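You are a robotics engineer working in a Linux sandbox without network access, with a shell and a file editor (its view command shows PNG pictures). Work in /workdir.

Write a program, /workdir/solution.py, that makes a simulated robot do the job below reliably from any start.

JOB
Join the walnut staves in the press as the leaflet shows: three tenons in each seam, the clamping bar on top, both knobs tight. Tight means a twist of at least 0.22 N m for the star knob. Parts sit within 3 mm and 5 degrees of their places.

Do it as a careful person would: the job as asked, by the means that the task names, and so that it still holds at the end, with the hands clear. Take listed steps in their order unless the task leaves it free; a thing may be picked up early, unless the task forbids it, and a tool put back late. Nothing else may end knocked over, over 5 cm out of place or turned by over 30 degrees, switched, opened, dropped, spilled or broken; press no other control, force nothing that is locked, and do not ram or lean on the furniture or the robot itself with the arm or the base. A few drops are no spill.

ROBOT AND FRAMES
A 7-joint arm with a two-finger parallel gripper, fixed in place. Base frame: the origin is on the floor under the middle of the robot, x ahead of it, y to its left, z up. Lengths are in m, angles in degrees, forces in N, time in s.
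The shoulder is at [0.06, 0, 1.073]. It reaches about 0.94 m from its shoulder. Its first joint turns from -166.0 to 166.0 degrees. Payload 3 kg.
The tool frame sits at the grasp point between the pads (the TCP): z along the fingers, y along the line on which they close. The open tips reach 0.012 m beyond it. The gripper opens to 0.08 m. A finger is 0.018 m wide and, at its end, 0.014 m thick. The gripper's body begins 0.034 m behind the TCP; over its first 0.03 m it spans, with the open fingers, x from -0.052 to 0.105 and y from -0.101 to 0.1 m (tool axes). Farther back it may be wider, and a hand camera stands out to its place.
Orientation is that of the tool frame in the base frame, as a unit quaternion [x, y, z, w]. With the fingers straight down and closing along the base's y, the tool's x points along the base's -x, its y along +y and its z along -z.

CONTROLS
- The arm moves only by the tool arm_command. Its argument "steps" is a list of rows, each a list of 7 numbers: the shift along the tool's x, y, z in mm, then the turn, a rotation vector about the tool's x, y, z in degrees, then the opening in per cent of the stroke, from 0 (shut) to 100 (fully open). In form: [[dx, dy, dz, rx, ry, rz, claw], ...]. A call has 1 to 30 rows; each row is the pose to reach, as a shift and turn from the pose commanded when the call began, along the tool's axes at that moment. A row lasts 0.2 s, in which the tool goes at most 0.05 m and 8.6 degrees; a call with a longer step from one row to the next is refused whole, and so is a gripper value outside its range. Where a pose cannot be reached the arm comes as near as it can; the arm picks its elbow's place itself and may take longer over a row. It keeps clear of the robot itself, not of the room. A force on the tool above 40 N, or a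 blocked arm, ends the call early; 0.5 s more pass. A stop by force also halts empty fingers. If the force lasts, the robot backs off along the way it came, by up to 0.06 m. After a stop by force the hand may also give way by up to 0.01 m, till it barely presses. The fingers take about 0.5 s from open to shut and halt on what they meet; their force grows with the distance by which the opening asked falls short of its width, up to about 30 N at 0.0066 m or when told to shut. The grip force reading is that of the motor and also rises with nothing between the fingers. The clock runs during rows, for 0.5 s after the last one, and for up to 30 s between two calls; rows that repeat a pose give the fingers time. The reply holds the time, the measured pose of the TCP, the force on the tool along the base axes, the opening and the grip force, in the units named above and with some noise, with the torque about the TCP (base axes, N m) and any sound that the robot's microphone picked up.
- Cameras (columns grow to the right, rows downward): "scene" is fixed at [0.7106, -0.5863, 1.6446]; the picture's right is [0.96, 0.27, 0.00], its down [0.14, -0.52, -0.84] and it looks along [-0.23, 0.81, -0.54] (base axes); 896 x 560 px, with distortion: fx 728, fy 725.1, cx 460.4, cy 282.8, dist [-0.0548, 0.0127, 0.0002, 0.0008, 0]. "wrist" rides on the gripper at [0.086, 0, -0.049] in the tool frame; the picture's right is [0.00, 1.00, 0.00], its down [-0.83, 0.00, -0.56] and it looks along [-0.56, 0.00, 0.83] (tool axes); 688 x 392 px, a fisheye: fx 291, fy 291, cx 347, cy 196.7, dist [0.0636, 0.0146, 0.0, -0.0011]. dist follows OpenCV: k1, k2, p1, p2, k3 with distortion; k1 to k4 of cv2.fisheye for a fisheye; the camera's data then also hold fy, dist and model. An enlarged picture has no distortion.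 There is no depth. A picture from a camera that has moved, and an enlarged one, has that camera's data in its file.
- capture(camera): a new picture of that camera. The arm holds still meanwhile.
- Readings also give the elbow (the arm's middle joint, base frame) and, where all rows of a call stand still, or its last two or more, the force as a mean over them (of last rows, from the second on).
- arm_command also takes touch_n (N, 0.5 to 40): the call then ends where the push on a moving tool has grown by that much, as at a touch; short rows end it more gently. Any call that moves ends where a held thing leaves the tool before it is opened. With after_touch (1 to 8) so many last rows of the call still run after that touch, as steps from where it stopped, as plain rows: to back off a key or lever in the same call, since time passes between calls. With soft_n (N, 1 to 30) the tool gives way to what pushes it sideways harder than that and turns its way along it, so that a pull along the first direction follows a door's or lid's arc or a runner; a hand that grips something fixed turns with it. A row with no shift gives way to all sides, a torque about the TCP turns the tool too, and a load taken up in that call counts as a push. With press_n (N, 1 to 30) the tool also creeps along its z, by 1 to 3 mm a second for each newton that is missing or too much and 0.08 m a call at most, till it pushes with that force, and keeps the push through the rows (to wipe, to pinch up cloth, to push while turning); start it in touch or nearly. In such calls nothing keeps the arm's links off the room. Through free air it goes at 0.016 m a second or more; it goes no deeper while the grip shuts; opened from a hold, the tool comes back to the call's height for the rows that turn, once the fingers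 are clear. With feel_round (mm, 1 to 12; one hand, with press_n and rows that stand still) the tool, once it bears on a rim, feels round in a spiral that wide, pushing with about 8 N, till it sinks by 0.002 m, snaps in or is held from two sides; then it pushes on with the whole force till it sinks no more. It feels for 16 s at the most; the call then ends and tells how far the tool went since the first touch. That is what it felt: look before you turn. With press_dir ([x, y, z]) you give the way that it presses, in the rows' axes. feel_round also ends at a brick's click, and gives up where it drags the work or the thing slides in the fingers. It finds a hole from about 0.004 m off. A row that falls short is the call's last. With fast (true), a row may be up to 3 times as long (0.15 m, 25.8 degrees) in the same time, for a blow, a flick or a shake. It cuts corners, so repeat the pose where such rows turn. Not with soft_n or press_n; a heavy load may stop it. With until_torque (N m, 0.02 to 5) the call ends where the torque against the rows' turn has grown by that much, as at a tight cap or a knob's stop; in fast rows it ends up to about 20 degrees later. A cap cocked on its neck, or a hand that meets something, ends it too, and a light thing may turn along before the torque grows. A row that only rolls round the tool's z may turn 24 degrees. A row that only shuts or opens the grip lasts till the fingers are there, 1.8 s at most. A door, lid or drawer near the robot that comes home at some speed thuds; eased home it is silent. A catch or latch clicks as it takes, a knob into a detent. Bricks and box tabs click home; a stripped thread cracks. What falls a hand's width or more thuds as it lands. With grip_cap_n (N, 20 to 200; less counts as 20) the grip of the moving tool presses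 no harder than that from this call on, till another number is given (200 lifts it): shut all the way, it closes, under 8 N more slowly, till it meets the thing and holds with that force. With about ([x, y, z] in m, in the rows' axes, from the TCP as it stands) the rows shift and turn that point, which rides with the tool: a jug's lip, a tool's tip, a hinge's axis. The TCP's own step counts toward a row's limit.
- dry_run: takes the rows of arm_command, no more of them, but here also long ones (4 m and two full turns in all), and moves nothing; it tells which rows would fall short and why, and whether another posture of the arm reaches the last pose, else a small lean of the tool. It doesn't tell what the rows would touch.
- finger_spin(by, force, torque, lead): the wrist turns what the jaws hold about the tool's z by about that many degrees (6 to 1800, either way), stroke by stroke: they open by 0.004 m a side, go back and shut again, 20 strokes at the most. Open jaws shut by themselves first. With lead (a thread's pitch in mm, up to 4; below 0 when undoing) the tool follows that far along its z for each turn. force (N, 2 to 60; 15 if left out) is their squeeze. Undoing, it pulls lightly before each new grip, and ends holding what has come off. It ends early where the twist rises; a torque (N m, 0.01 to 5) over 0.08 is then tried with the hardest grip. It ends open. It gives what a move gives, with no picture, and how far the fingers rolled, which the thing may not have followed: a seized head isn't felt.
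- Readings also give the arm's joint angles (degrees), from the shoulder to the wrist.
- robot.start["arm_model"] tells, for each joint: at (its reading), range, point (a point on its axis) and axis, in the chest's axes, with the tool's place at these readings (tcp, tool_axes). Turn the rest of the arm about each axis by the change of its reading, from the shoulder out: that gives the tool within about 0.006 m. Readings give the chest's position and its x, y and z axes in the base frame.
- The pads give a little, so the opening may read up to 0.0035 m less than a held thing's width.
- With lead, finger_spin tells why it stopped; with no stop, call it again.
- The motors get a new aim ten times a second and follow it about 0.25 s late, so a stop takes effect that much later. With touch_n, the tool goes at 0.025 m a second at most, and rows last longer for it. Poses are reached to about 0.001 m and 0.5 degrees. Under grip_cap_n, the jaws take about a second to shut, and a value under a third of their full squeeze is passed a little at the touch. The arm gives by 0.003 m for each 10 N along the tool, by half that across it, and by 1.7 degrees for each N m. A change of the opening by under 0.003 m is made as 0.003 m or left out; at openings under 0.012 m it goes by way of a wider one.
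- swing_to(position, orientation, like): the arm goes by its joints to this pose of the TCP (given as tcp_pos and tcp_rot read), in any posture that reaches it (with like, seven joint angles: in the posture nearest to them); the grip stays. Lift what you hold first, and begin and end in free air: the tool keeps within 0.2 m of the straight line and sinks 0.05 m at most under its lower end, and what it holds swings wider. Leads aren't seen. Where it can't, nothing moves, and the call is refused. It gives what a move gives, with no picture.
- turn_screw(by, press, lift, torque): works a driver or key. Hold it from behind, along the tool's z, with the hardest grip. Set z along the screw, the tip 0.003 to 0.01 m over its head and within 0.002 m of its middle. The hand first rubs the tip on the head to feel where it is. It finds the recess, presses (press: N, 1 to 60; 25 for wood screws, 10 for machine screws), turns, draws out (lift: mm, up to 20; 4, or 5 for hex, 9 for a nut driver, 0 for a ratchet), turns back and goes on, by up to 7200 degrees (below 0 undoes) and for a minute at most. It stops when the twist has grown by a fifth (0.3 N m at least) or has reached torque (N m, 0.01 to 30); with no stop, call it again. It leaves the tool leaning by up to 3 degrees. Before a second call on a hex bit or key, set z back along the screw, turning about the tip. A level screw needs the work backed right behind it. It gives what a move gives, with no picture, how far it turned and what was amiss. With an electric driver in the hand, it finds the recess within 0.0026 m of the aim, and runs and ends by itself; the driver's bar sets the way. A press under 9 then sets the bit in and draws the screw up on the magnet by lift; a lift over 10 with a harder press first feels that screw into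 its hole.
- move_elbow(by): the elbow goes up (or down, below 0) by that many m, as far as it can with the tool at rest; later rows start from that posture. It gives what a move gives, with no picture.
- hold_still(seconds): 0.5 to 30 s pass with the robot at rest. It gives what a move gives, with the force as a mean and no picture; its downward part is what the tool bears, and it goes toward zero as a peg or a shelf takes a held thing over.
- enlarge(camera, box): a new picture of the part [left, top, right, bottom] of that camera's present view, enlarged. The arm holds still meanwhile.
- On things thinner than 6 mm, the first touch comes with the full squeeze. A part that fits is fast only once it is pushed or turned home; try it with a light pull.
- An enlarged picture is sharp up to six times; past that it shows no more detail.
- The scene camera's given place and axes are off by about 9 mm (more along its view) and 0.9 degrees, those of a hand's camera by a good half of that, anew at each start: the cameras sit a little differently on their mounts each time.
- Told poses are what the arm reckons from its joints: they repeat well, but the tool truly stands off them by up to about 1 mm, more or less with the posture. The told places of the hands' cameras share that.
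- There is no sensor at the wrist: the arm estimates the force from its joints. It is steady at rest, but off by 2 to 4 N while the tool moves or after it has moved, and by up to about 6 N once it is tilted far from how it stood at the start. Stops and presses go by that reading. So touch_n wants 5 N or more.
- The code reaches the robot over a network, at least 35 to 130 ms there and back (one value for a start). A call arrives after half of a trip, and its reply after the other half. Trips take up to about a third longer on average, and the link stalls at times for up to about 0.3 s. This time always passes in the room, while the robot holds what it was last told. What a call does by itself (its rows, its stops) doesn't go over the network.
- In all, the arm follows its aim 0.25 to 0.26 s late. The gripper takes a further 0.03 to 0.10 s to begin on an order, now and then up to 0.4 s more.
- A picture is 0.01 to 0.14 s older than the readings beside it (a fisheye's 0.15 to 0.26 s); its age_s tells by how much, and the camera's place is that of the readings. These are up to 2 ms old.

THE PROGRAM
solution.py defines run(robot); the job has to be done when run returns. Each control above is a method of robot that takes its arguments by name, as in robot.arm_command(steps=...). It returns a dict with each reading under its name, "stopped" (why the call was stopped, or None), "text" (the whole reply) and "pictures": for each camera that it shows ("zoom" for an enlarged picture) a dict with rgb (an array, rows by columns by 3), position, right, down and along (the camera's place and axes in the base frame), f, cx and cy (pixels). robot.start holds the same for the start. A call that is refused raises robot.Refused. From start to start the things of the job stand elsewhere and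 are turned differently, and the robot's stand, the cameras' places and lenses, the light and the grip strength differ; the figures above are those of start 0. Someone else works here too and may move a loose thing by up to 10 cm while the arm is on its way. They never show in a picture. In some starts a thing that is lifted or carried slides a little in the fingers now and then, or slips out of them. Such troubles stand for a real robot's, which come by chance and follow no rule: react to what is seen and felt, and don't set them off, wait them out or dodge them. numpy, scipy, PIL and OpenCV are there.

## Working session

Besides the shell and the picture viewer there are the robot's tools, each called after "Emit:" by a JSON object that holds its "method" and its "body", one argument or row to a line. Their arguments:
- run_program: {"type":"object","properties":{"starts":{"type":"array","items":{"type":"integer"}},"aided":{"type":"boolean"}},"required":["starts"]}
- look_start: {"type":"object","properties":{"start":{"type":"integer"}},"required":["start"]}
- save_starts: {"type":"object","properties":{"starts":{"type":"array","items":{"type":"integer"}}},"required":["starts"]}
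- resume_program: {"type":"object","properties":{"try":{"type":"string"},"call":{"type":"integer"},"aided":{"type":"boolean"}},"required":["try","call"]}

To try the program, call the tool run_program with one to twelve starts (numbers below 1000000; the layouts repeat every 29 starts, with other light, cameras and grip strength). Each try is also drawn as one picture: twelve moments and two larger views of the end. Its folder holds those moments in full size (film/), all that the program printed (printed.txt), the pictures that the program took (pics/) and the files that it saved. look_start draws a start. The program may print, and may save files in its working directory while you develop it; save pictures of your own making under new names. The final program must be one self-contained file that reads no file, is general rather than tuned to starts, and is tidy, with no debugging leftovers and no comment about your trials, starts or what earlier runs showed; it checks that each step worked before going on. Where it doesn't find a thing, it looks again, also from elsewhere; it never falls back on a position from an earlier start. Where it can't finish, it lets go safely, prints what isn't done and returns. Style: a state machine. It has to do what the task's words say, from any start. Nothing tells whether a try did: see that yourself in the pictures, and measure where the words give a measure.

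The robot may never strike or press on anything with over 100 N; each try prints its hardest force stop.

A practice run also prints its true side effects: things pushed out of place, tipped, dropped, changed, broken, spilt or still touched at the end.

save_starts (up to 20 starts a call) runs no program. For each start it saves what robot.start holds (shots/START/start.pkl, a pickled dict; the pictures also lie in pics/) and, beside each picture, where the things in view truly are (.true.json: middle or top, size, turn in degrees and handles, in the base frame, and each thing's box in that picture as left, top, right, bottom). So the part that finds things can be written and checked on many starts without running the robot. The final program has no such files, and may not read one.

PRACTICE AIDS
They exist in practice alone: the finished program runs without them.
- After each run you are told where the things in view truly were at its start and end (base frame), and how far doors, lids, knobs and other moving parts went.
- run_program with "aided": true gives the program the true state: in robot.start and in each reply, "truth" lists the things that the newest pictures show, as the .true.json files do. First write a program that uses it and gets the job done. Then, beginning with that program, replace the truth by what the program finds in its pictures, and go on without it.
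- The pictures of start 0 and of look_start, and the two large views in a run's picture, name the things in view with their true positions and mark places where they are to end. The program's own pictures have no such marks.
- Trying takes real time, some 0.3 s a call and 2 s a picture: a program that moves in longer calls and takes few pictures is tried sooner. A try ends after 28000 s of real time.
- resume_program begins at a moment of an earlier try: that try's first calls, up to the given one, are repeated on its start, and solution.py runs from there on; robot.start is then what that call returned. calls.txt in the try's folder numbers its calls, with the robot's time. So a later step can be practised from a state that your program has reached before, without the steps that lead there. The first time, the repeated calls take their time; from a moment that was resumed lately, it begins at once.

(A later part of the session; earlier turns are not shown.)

Emit:
{"method": "run_program", "body": {
  "starts": [214,215,216,217,218,219,220,221,222,223,224,225]
}}

```text
start 214: the program ran to its end; ended at 1614 s after 697 calls; force stops 0; side effects: none; picture: runs/050_start214/film.png
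truly, at the start (base frame, m): outer walnut stave middle [0.199, 0.707, 0.768], turned 49.0 degrees; small loose tenon middle [0.633, 0.353, 0.772], turned -47.0 degrees; small loose tenon middle [0.668, 0.385, 0.772], turned -47.0 degrees; small loose tenon middle [0.703, 0.418, 0.772], turned -47.0 degrees; inner walnut stave middle [0.069, 0.842, 0.768], turned 24.0 degrees; small loose tenon middle [0.661, 0.322, 0.772], turned -47.0 degrees; small loose tenon middle [0.696, 0.354, 0.772], turned -47.0 degrees; small loose tenon middle [0.732, 0.387, 0.772], turned -47.0 degrees; inner walnut stave middle [0.577, 0.398, 0.768], turned 48.0 degrees; small loose tenon middle [0.689, 0.291, 0.772], turned -47.0 degrees; small loose tenon middle [0.725, 0.324, 0.772], turned -47.0 degrees; small loose tenon middle [0.76, 0.356, 0.772], turned -47.0 degrees; outer walnut stave middle [0.14, 0.756, 0.768], turned 42.0 degrees; maple clamping bar middle [0.354, 0.51, 0.751], turned -44.0 degrees; star knob middle [0.455, 0.73, 0.751], turned -178.0 degrees; star knob middle [0.36, 0.368, 0.751], turned -36.0 degrees
truly, at the end (base frame, m): outer walnut stave middle [0.426, 0.582, 0.786], turned -45.0 degrees; inner walnut stave middle [0.425, 0.582, 0.898], turned -45.0 degrees; inner walnut stave middle [0.425, 0.582, 0.842], turned -45.0 degrees; outer walnut stave middle [0.426, 0.582, 0.954], turned -45.0 degrees; maple clamping bar middle [0.425, 0.582, 0.993], turned 135.0 degrees; star knob middle [0.549, 0.458, 1.015], turned -166.0 degrees; star knob middle [0.303, 0.704, 1.015], turned 45.0 degrees
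Trouble in state lift: the arm was stopped: stopped in row 6: the held thing left the tool; the commanded pose is now the measured one
Trouble in state lift: the arm was stopped: stopped in row 6: the held thing left the tool; the commanded pose is now the measured one
The panel is joined and both knobs are tight.

start 215: the program ran to its end; ended at 1395 s after 568 calls; force stops 0; side effects: none; picture: runs/050_start215/film.png
truly, at the start (base frame, m): outer walnut stave middle [0.543, 0.495, 0.768], turned 1.0 degrees; small loose tenon middle [0.507, -0.117, 0.772], turned -83.0 degrees; small loose tenon middle [0.554, -0.112, 0.772], turned -83.0 degrees; small loose tenon middle [0.602, -0.106, 0.772], turned -83.0 degrees; inner walnut stave middle [0.539, 0.628, 0.768], turned 1.0 degrees; small loose tenon middle [0.512, -0.159, 0.772], turned -83.0 degrees; small loose tenon middle [0.559, -0.153, 0.772], turned -83.0 degrees; small loose tenon middle [0.607, -0.148, 0.772], turned -83.0 degrees; inner walnut stave middle [0.437, 0.025, 0.768], turned -93.0 degrees; small loose tenon middle [0.516, -0.201, 0.772], turned -83.0 degrees; small loose tenon middle [0.564, -0.195, 0.772], turned -83.0 degrees; small loose tenon middle [0.612, -0.19, 0.772], turned -83.0 degrees; outer walnut stave middle [0.54, 0.572, 0.768], turned -5.0 degrees; maple clamping bar middle [0.51, 0.184, 0.751], turned 90.0 degrees; star knob middle [0.705, 0.375, 0.751], turned -152.0 degrees; star knob middle [0.435, 0.241, 0.751], turned -50.0 degrees
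truly, at the end (base frame, m): outer walnut stave middle [0.612, 0.21, 0.786], turned -90.0 degrees; inner walnut stave middle [0.613, 0.209, 0.842], turned -90.0 degrees; inner walnut stave middle [0.613, 0.21, 0.898], turned 90.0 degrees; outer walnut stave middle [0.614, 0.209, 0.954], turned -90.0 degrees; maple clamping bar middle [0.613, 0.21, 0.993], turned 90.0 degrees; star knob middle [0.612, 0.036, 1.015], turned 25.0 degrees; star knob middle [0.612, 0.384, 1.015], turned 60.0 degrees
The panel is joined and both knobs are tight.

start 216: the program ran to its end; ended at 1249 s after 505 calls; force stops 0; side effects: none; picture: runs/050_start216/film.png
truly, at the start (base frame, m): outer walnut stave middle [0.501, 0.46, 0.768], turned -1.0 degrees; small loose tenon middle [0.384, -0.115, 0.772], turned -82.0 degrees; small loose tenon middle [0.431, -0.108, 0.772], turned -82.0 degrees; small loose tenon middle [0.479, -0.101, 0.772], turned -82.0 degrees; inner walnut stave middle [0.513, 0.681, 0.768], turned 13.0 degrees; small loose tenon middle [0.39, -0.156, 0.772], turned -82.0 degrees; small loose tenon middle [0.437, -0.149, 0.772], turned -82.0 degrees; small loose tenon middle [0.485, -0.142, 0.772], turned -82.0 degrees; inner walnut stave middle [0.514, -0.038, 0.768], turned 3.0 degrees; small loose tenon middle [0.396, -0.198, 0.772], turned -82.0 degrees; small loose tenon middle [0.443, -0.191, 0.772], turned -82.0 degrees; small loose tenon middle [0.491, -0.184, 0.772], turned -82.0 degrees; outer walnut stave middle [0.506, 0.57, 0.768], turned -1.0 degrees; maple clamping bar middle [0.444, 0.195, 0.751], turned -94.0 degrees; star knob middle [0.36, 0.176, 0.751], turned -156.0 degrees; star knob middle [0.369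, 0.365, 0.751], turned -16.0 degrees
truly, at the end (base frame, m): outer walnut stave middle [0.562, 0.211, 0.786], turned -90.0 degrees; inner walnut stave middle [0.562, 0.209, 0.898], turned -90.0 degrees; inner walnut stave middle [0.563, 0.21, 0.842], turned -90.0 degrees; outer walnut stave middle [0.563, 0.211, 0.954], turned -90.0 degrees; maple clamping bar middle [0.563, 0.211, 0.993], turned -90.0 degrees; star knob middle [0.562, 0.036, 1.015], turned -155.0 degrees; star knob middle [0.562, 0.384, 1.015], turned 60.0 degrees
The panel is joined and both knobs are tight.

start 217: the program ran to its end; ended at 1376 s after 533 calls; force stops 0; side effects: none; picture: runs/050_start217/film.png
truly, at the start (base frame, m): outer walnut stave middle [0.153, 0.601, 0.768], turned -147.0 degrees; small loose tenon middle [0.54, 0.165, 0.772], turned -82.0 degrees; small loose tenon middle [0.588, 0.172, 0.772], turned -82.0 degrees; small loose tenon middle [0.635, 0.178, 0.772], turned -82.0 degrees; inner walnut stave middle [-0.004, 0.788, 0.768], turned -157.0 degrees; small loose tenon middle [0.546, 0.124, 0.772], turned -82.0 degrees; small loose tenon middle [0.593, 0.13, 0.772], turned -82.0 degrees; small loose tenon middle [0.641, 0.136, 0.772], turned -82.0 degrees; inner walnut stave middle [0.502, 0.219, 0.768], turned 47.0 degrees; small loose tenon middle [0.551, 0.082, 0.772], turned -82.0 degrees; small loose tenon middle [0.599, 0.088, 0.772], turned -82.0 degrees; small loose tenon middle [0.646, 0.095, 0.772], turned -82.0 degrees; outer walnut stave middle [0.083, 0.634, 0.768], turned 45.0 degrees; maple clamping bar middle [0.3, 0.362, 0.751], turned -48.0 degrees; star knob middle [-0.033, 0.597, 0.751], turned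 -152.0 degrees; star knob middle [0.482, 0.531, 0.751], turned -139.0 degrees
truly, at the end (base frame, m): outer walnut stave middle [0.355, 0.44, 0.786], turned 135.0 degrees; inner walnut stave middle [0.355, 0.442, 0.898], turned 135.0 degrees; inner walnut stave middle [0.356, 0.44, 0.842], turned 135.0 degrees; outer walnut stave middle [0.357, 0.441, 0.954], turned -45.0 degrees; maple clamping bar middle [0.355, 0.441, 0.993], turned 135.0 degrees; star knob middle [0.478, 0.317, 1.015], turned 167.0 degrees; star knob middle [0.232, 0.563, 1.015], turned -91.0 degrees
The panel is joined and both knobs are tight.

start 218: the program ran to its end; ended at 1848 s after 1038 calls; force stops 0; side effects: none; picture: runs/050_start218/film.png
truly, at the start (base frame, m): outer walnut stave middle [0.084, 0.599, 0.768], turned 58.0 degrees; small loose tenon middle [0.469, 0.219, 0.772], turned -79.0 degrees; small loose tenon middle [0.516, 0.228, 0.772], turned -79.0 degrees; small loose tenon middle [0.563, 0.237, 0.772], turned -79.0 degrees; inner walnut stave middle [-0.044, 0.769, 0.768], turned 7.0 degrees; small loose tenon middle [0.477, 0.178, 0.772], turned -79.0 degrees; small loose tenon middle [0.524, 0.187, 0.772], turned -79.0 degrees; small loose tenon middle [0.571, 0.196, 0.772], turned -79.0 degrees; inner walnut stave middle [0.404, 0.096, 0.768], turned -51.0 degrees; small loose tenon middle [0.484, 0.137, 0.772], turned -79.0 degrees; small loose tenon middle [0.532, 0.146, 0.772], turned -79.0 degrees; small loose tenon middle [0.579, 0.155, 0.772], turned -79.0 degrees; outer walnut stave middle [0.056, 0.682, 0.768], turned 46.0 degrees; maple clamping bar middle [0.246, 0.372, 0.751], turned 131.0 degrees; star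 knob middle [0.409, 0.625, 0.751], turned -125.0 degrees; star knob middle [0.48, 0.476, 0.751], turned 120.0 degrees
truly, at the end (base frame, m): outer walnut stave middle [0.32, 0.475, 0.786], turned -45.0 degrees; small loose tenon middle [0.469, 0.219, 0.772], turned -79.0 degrees; small loose tenon middle [0.516, 0.228, 0.772], turned -79.0 degrees; small loose tenon middle [0.563, 0.237, 0.772], turned -79.0 degrees; inner walnut stave middle [0.32, 0.475, 0.842], turned -45.0 degrees; small loose tenon middle [0.392, 0.404, 0.869], turned -45.0 degrees; small loose tenon middle [0.32, 0.475, 0.869], turned -46.0 degrees; small loose tenon middle [0.249, 0.546, 0.869], turned 135.0 degrees; inner walnut stave middle [0.55, 0.026, 0.89], turned 47.0 degrees; outer walnut stave middle [0.056, 0.682, 0.768], turned 46.0 degrees; maple clamping bar middle [0.242, 0.359, 0.751], turned 132.0 degrees; star knob middle [0.595, 0.47, 0.751], turned -105.0 degrees; star knob middle [0.579, 0.577, 0.751], turned 60.0 degrees
Trouble in state carry: the arm was stopped: stopped in row 4: the held thing left the tool; the commanded pose is now the measured one
Trouble in state approach: there is no free way for the hand
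Trouble in state approach: there is no free way for the hand
Trouble in state approach: there is no free way for the hand
Trouble in state approach: there is no free way for the hand
Trouble in state approach: there is no free way for the hand
Trouble in state approach: there is no free way for the hand
Trouble in state approach: there is no free way for the hand
Trouble in state approach: there is no free way for the hand
Trouble in state approach: there is no free way for the hand
Trouble in state approach: there is no free way for the hand
Trouble in state approach: there is no free way for the hand
Trouble in state approach: there is no free way for the hand
Trouble in state approach: there is no free way for the hand
Trouble in state approach: there is no free way for the hand
Trouble in state approach: there is no free way for the hand
Trouble in state approach: there is no free way for the hand
Trouble in state approach: there is no free way for the hand
Trouble in state approach: there is no free way for the hand
Trouble in state approach: there is no free way for the hand
Trouble in state approach: there is no free way for the hand
Trouble in state approach: there is no free way for the hand
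Trouble in state approach: there is no free way for the hand
Trouble in state approach: there is no free way for the hand
Trouble in state approach: there is no free way for the hand
Trouble in state approach: there is no free way for the hand
Trouble in state approach: there is no free way for the hand
Trouble in state approach: there is no free way for the hand
Trouble in state approach: there is no free way for the hand
Trouble in state approach: there is no free way for the hand
Not fitted: inner stave, tenon, tenon, tenon, last outer stave, bar, knob, knob
The knobs are not tight.

start 219: the program ran to its end; ended at 1704 s after 735 calls; force stops 0; side effects: none; picture: runs/050_start219/film.png
truly, at the start (base frame, m): outer walnut stave middle [0.113, 0.652, 0.768], turned 50.0 degrees; small loose tenon middle [0.591, 0.296, 0.772], turned -41.0 degrees; small loose tenon middle [0.623, 0.332, 0.772], turned -41.0 degrees; small loose tenon middle [0.655, 0.368, 0.772], turned -41.0 degrees; inner walnut stave middle [0.007, 0.801, 0.768], turned 24.0 degrees; small loose tenon middle [0.623, 0.268, 0.772], turned -41.0 degrees; small loose tenon middle [0.654, 0.304, 0.772], turned -41.0 degrees; small loose tenon middle [0.686, 0.34, 0.772], turned -41.0 degrees; inner walnut stave middle [0.54, 0.099, 0.768], turned 152.0 degrees; small loose tenon middle [0.654, 0.24, 0.772], turned -41.0 degrees; small loose tenon middle [0.686, 0.277, 0.772], turned -41.0 degrees; small loose tenon middle [0.718, 0.313, 0.772], turned -41.0 degrees; outer walnut stave middle [0.083, 0.705, 0.768], turned 46.0 degrees; maple clamping bar middle [0.268, 0.448, 0.751], turned -45.0 degrees; star knob middle [0.212, 0.379, 0.751], turned 20.0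 degrees; star knob middle [0.424, 0.263, 0.751], turned 90.0 degrees
truly, at the end (base frame, m): outer walnut stave middle [0.356, 0.51, 0.786], turned -45.0 degrees; inner walnut stave middle [0.355, 0.511, 0.842], turned -45.0 degrees; inner walnut stave middle [0.356, 0.51, 0.898], turned -45.0 degrees; outer walnut stave middle [0.355, 0.511, 0.954], turned -46.0 degrees; maple clamping bar middle [0.355, 0.511, 0.993], turned 135.0 degrees; star knob middle [0.478, 0.388, 1.015], turned 16.0 degrees; star knob middle [0.232, 0.634, 1.015], turned 143.0 degrees
Trouble in state carry: the arm was stopped: stopped in row 6: the held thing left the tool; the commanded pose is now the measured one
The panel is joined and both knobs are tight.

start 220: the program ran to its end; ended at 1381 s after 547 calls; force stops 0; side effects: none; picture: runs/050_start220/film.png
truly, at the start (base frame, m): outer walnut stave middle [0.236, 0.623, 0.768], turned 45.0 degrees; small loose tenon middle [0.609, 0.145, 0.772], turned -51.0 degrees; small loose tenon middle [0.646, 0.175, 0.772], turned -51.0 degrees; small loose tenon middle [0.684, 0.206, 0.772], turned -51.0 degrees; inner walnut stave middle [0.089, 0.753, 0.768], turned 28.0 degrees; small loose tenon middle [0.635, 0.113, 0.772], turned -51.0 degrees; small loose tenon middle [0.673, 0.143, 0.772], turned -51.0 degrees; small loose tenon middle [0.71, 0.173, 0.772], turned -51.0 degrees; inner walnut stave middle [0.62, 0.269, 0.768], turned 48.0 degrees; small loose tenon middle [0.662, 0.08, 0.772], turned -51.0 degrees; small loose tenon middle [0.699, 0.11, 0.772], turned -51.0 degrees; small loose tenon middle [0.736, 0.14, 0.772], turned -51.0 degrees; outer walnut stave middle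 [0.207, 0.695, 0.768], turned 44.0 degrees; maple clamping bar middle [0.348, 0.414, 0.751], turned -46.0 degrees; star knob middle [0.242, 0.414, 0.751], turned 110.0 degrees; star knob middle [0.515, 0.1, 0.751], turned 55.0 degrees
truly, at the end (base frame, m): outer walnut stave middle [0.462, 0.475, 0.786], turned -45.0 degrees; inner walnut stave middle [0.462, 0.474, 0.842], turned -45.0 degrees; inner walnut stave middle [0.461, 0.475, 0.898], turned 135.0 degrees; outer walnut stave middle [0.461, 0.475, 0.954], turned -45.0 degrees; maple clamping bar middle [0.462, 0.475, 0.993], turned -45.0 degrees; star knob middle [0.338, 0.598, 1.015], turned 156.0 degrees; star knob middle [0.584, 0.352, 1.015], turned 49.0 degrees
The panel is joined and both knobs are tight.

start 221: the program ran to its end; ended at 1596 s after 783 calls; force stops 1, the hardest at 40 N; side effects: none; picture: runs/050_start221/film.png
truly, at the start (base frame, m): outer walnut stave middle [0.469, 0.316, 0.768], turned -174.0 degrees; small loose tenon middle [0.454, -0.291, 0.772], turned -107.0 degrees; small loose tenon middle [0.5, -0.305, 0.772], turned -107.0 degrees; small loose tenon middle [0.546, -0.319, 0.772], turned -107.0 degrees; inner walnut stave middle [0.5, 0.49, 0.768], turned 156.0 degrees; small loose tenon middle [0.442, -0.332, 0.772], turned -107.0 degrees; small loose tenon middle [0.488, -0.345, 0.772], turned -107.0 degrees; small loose tenon middle [0.533, -0.359, 0.772], turned -107.0 degrees; inner walnut stave middle [0.539, -0.19, 0.768], turned -6.0 degrees; small loose tenon middle [0.429, -0.372, 0.772], turned -107.0 degrees; small loose tenon middle [0.475, -0.386, 0.772], turned -107.0 degrees; small loose tenon middle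 [0.521, -0.4, 0.772], turned -107.0 degrees; outer walnut stave middle [0.507, 0.388, 0.768], turned 0.0 degrees; maple clamping bar middle [0.464, 0.075, 0.751], turned -88.0 degrees; star knob middle [0.396, 0.246, 0.751], turned -51.0 degrees; star knob middle [0.373, 0.104, 0.751], turned -113.0 degrees
truly, at the end (base frame, m): outer walnut stave middle [0.562, 0.061, 0.786], turned 90.0 degrees; small loose tenon middle [0.454, -0.291, 0.772], turned -107.0 degrees; small loose tenon middle [0.5, -0.305, 0.772], turned -107.0 degrees; small loose tenon middle [0.546, -0.319, 0.772], turned -107.0 degrees; inner walnut stave middle [0.5, 0.49, 0.768], turned 156.0 degrees; small loose tenon middle [0.442, -0.332, 0.772], turned -107.0 degrees; small loose tenon middle [0.488, -0.346, 0.772], turned -107.0 degrees; small loose tenon middle [0.442, 0.064, 0.76], turned 89.0 degrees; inner walnut stave middle [0.539, -0.19, 0.768], turned -6.0 degrees; small loose tenon middle [0.429, -0.372, 0.772], turned -107.0 degrees; small loose tenon middle [0.562, 0.061, 0.813], turned -90.0 degrees; small loose tenon middle [0.562, 0.161, 0.813], turned 90.0 degrees; outer walnut stave middle [0.507, 0.388, 0.768], turned 0.0 degrees; maple clamping bar middle [0.473, 0.076, 0.751], turned -88.0 degrees; star knob middle [0.396, 0.246, 0.751], turned -51.0 degrees; star knob middle [0.373, 0.104, 0.751], turned -113.0 degrees
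Trouble in state check_seat: the tenon does not sit in its place
Trouble in state seat: the tenon does not go down into its seat
Trouble in state set_down: the place for the tenon is not free
Trouble in state set_down: the place for the tenon is not free
Trouble in state set_down: the place for the tenon is not free
Trouble in state set_down: the place for the tenon is not free
Trouble in state set_down: the place for the tenon is not free
Trouble in state set_down: the place for the tenon is not free
Trouble in state set_down: the place for the tenon is not free
Trouble in state set_down: the place for the tenon is not free
Trouble in state set_down: the place for the tenon is not free
Trouble in state set_down: the place for the tenon is not free
Trouble in state set_down: the place for the tenon is not free
Trouble in state set_down: the place for the tenon is not free
Trouble in state set_down: the place for the tenon is not free
Trouble in state set_down: the place for the tenon is not free
Trouble in state set_down: the place for the tenon is not free
Trouble in state set_down: the place for the tenon is not free
Trouble in state set_down: the place for the tenon is not free
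Trouble in state set_down: the place for the tenon is not free
Trouble in state set_down: the place for the tenon is not free
Trouble in state set_down: the place for the tenon is not free
Trouble in state set_down: the place for the tenon is not free
Trouble in state set_down: the place for the tenon is not free
Trouble in state set_down: the place for the tenon is not free
Trouble in state set_down: the place for the tenon is not free
Trouble in state set_down: the place for the tenon is not free
Trouble in state set_down: the place for the tenon is not free
Trouble in state set_down: the place for the tenon is not free
Trouble in state set_down: the place for the tenon is not free
Not fitted: tenon, tenon, inner stave, tenon, tenon, tenon, inner stave, tenon, tenon, tenon, last outer stave, bar, knob, knob
The knobs are not tight.

start 222: the program ran to its end; ended at 1378 s after 543 calls; force stops 0; side effects: none; picture: runs/050_start222/film.png
truly, at the start (base frame, m): outer walnut stave middle [0.591, 0.302, 0.768], turned -8.0 degrees; small loose tenon middle [0.6, -0.254, 0.772], turned -124.0 degrees; small loose tenon middle [0.64, -0.281, 0.772], turned -124.0 degrees; small loose tenon middle [0.68, -0.308, 0.772], turned -124.0 degrees; inner walnut stave middle [0.583, 0.551, 0.768], turned -14.0 degrees; small loose tenon middle [0.577, -0.289, 0.772], turned -124.0 degrees; small loose tenon middle [0.616, -0.316, 0.772], turned -124.0 degrees; small loose tenon middle [0.656, -0.343, 0.772], turned -124.0 degrees; inner walnut stave middle [0.575, -0.181, 0.768], turned -4.0 degrees; small loose tenon middle [0.553, -0.323, 0.772], turned -124.0 degrees; small loose tenon middle [0.593, -0.35, 0.772], turned -124.0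 degrees; small loose tenon middle [0.632, -0.377, 0.772], turned -124.0 degrees; outer walnut stave middle [0.575, 0.409, 0.768], turned 3.0 degrees; maple clamping bar middle [0.682, 0.059, 0.751], turned -91.0 degrees; star knob middle [0.508, -0.033, 0.751], turned 127.0 degrees; star knob middle [0.493, 0.053, 0.751], turned 80.0 degrees
truly, at the end (base frame, m): outer walnut stave middle [0.612, 0.06, 0.786], turned -90.0 degrees; inner walnut stave middle [0.613, 0.06, 0.898], turned -90.0 degrees; inner walnut stave middle [0.612, 0.06, 0.842], turned -90.0 degrees; outer walnut stave middle [0.613, 0.06, 0.954], turned -90.0 degrees; maple clamping bar middle [0.612, 0.06, 0.993], turned 90.0 degrees; star knob middle [0.612, -0.114, 1.015], turned -175.0 degrees; star knob middle [0.612, 0.234, 1.015], turned 58.0 degrees
The panel is joined and both knobs are tight.

start 223: the program ran to its end; ended at 1458 s after 584 calls; force stops 0; side effects: none; picture: runs/050_start223/film.png
truly, at the start (base frame, m): outer walnut stave middle [0.157, 0.68, 0.768], turned 50.0 degrees; small loose tenon middle [0.609, 0.266, 0.772], turned -67.0 degrees; small loose tenon middle [0.653, 0.285, 0.772], turned -67.0 degrees; small loose tenon middle [0.698, 0.303, 0.772], turned -67.0 degrees; inner walnut stave middle [0.005, 0.796, 0.768], turned 40.0 degrees; small loose tenon middle [0.625, 0.228, 0.772], turned -67.0 degrees; small loose tenon middle [0.67, 0.246, 0.772], turned -67.0 degrees; small loose tenon middle [0.714, 0.265, 0.772], turned -67.0 degrees; inner walnut stave middle [0.496, 0.274, 0.768], turned -138.0 degrees; small loose tenon middle [0.642, 0.189, 0.772], turned -67.0 degrees; small loose tenon middle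 [0.686, 0.207, 0.772], turned -67.0 degrees; small loose tenon middle [0.73, 0.226, 0.772], turned -67.0 degrees; outer walnut stave middle [0.061, 0.698, 0.768], turned 51.0 degrees; maple clamping bar middle [0.288, 0.447, 0.751], turned -48.0 degrees; star knob middle [0.124, 0.433, 0.751], turned 161.0 degrees; star knob middle [0.25, 0.33, 0.751], turned 104.0 degrees
truly, at the end (base frame, m): outer walnut stave middle [0.355, 0.511, 0.786], turned -45.0 degrees; inner walnut stave middle [0.356, 0.51, 0.898], turned -45.0 degrees; inner walnut stave middle [0.356, 0.51, 0.842], turned 135.0 degrees; outer walnut stave middle [0.356, 0.51, 0.954], turned -45.0 degrees; maple clamping bar middle [0.355, 0.51, 0.993], turned -45.0 degrees; star knob middle [0.232, 0.634, 1.015], turned -173.0 degrees; star knob middle [0.478, 0.388, 1.015], turned 146.0 degrees
Trouble in state carry: the arm was stopped: stopped in row 4: the held thing left the tool; the commanded pose is now the measured one
The panel is joined and both knobs are tight.

start 224: the program ran to its end; ended at 1403 s after 579 calls; force stops 0; side effects: none; picture: runs/050_start224/film.png
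truly, at the start (base frame, m): outer walnut stave middle [0.555, 0.265, 0.768], turned 170.0 degrees; small loose tenon middle [0.61, -0.297, 0.772], turned -103.0 degrees; small loose tenon middle [0.657, -0.308, 0.772], turned -103.0 degrees; small loose tenon middle [0.703, -0.319, 0.772], turned -103.0 degrees; inner walnut stave middle [0.591, 0.507, 0.768], turned -164.0 degrees; small loose tenon middle [0.6, -0.338, 0.772], turned -103.0 degrees; small loose tenon middle [0.647, -0.349, 0.772], turned -103.0 degrees; small loose tenon middle [0.693, -0.36, 0.772], turned -103.0 degrees; inner walnut stave middle [0.582, -0.231, 0.768], turned -1.0 degrees; small loose tenon middle [0.59, -0.379, 0.772], turned -103.0 degrees; small loose tenon middle [0.637, -0.39, 0.772], turned -103.0 degrees; small loose tenon middle [0.684, -0.401, 0.772], turned -103.0 degrees; outer walnut stave middle [0.55, 0.366, 0.768], turned -3.0 degrees; maple clamping bar middle [0.511, -0.004, 0.751], turned -86.0 degrees; star knob middle [0.435, 0.053, 0.751], turned 138.0 degrees; star knob middle [0.44, -0.143, 0.751], turned 73.0 degrees
truly, at the end (base frame, m): outer walnut stave middle [0.612, 0.009, 0.786], turned 90.0 degrees; inner walnut stave middle [0.613, 0.009, 0.898], turned 90.0 degrees; inner walnut stave middle [0.612, 0.008, 0.842], turned 90.0 degrees; outer walnut stave middle [0.613, 0.009, 0.954], turned -90.0 degrees; maple clamping bar middle [0.613, 0.01, 0.993], turned -90.0 degrees; star knob middle [0.612, 0.184, 1.015], turned -159.0 degrees; star knob middle [0.612, -0.164, 1.015], turned 58.0 degrees
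Trouble in state carry: the arm was stopped: stopped in row 5: the held thing left the tool; the commanded pose is now the measured one
The panel is joined and both knobs are tight.

start 225: the program ran to its end; ended at 1344 s after 513 calls; force stops 0; side effects: none; picture: runs/050_start225/film.png
truly, at the start (base frame, m): outer walnut stave middle [0.72, -0.121, 0.768], turned -42.0 degrees; small loose tenon middle [0.334, -0.614, 0.772], turned -128.0 degrees; small loose tenon middle [0.373, -0.644, 0.772], turned -128.0 degrees; small loose tenon middle [0.411, -0.673, 0.772], turned -128.0 degrees; inner walnut stave middle [0.871, 0.03, 0.768], turned 132.0 degrees; small loose tenon middle [0.309, -0.648, 0.772], turned -128.0 degrees; small loose tenon middle [0.347, -0.677, 0.772], turned -128.0 degrees; small loose tenon middle [0.385, -0.706, 0.772], turned -128.0 degrees; inner walnut stave middle [0.601, -0.48, 0.768], turned 47.0 degrees; small loose tenon middle [0.283, -0.681, 0.772], turned -128.0 degrees; small loose tenon middle [0.321, -0.71, 0.772], turned -128.0 degrees; small loose tenon middle [0.359, -0.739, 0.772], turned -128.0 degrees; outer walnut stave middle [0.815, -0.068, 0.768], turned -64.0 degrees; maple clamping bar middle [0.522, -0.265, 0.751], turned -137.0 degrees; star knob middle [0.357, -0.333, 0.751], turned 20.0 degrees; star knob middle [0.294, -0.398, 0.751], turned 164.0 degrees
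truly, at the end (base frame, m): outer walnut stave middle [0.582, -0.355, 0.786], turned -135.0 degrees; inner walnut stave middle [0.582, -0.356, 0.898], turned 45.0 degrees; inner walnut stave middle [0.582, -0.355, 0.842], turned 45.0 degrees; outer walnut stave middle [0.582, -0.355, 0.954], turned -135.0 degrees; maple clamping bar middle [0.582, -0.356, 0.993], turned 45.0 degrees; star knob middle [0.458, -0.478, 1.015], turned 34.0 degrees; star knob middle [0.704, -0.232, 1.015], turned -105.0 degrees
Trouble in state seat: the last outer stave does not go down into its seat
The panel is joined and both knobs are tight.
```

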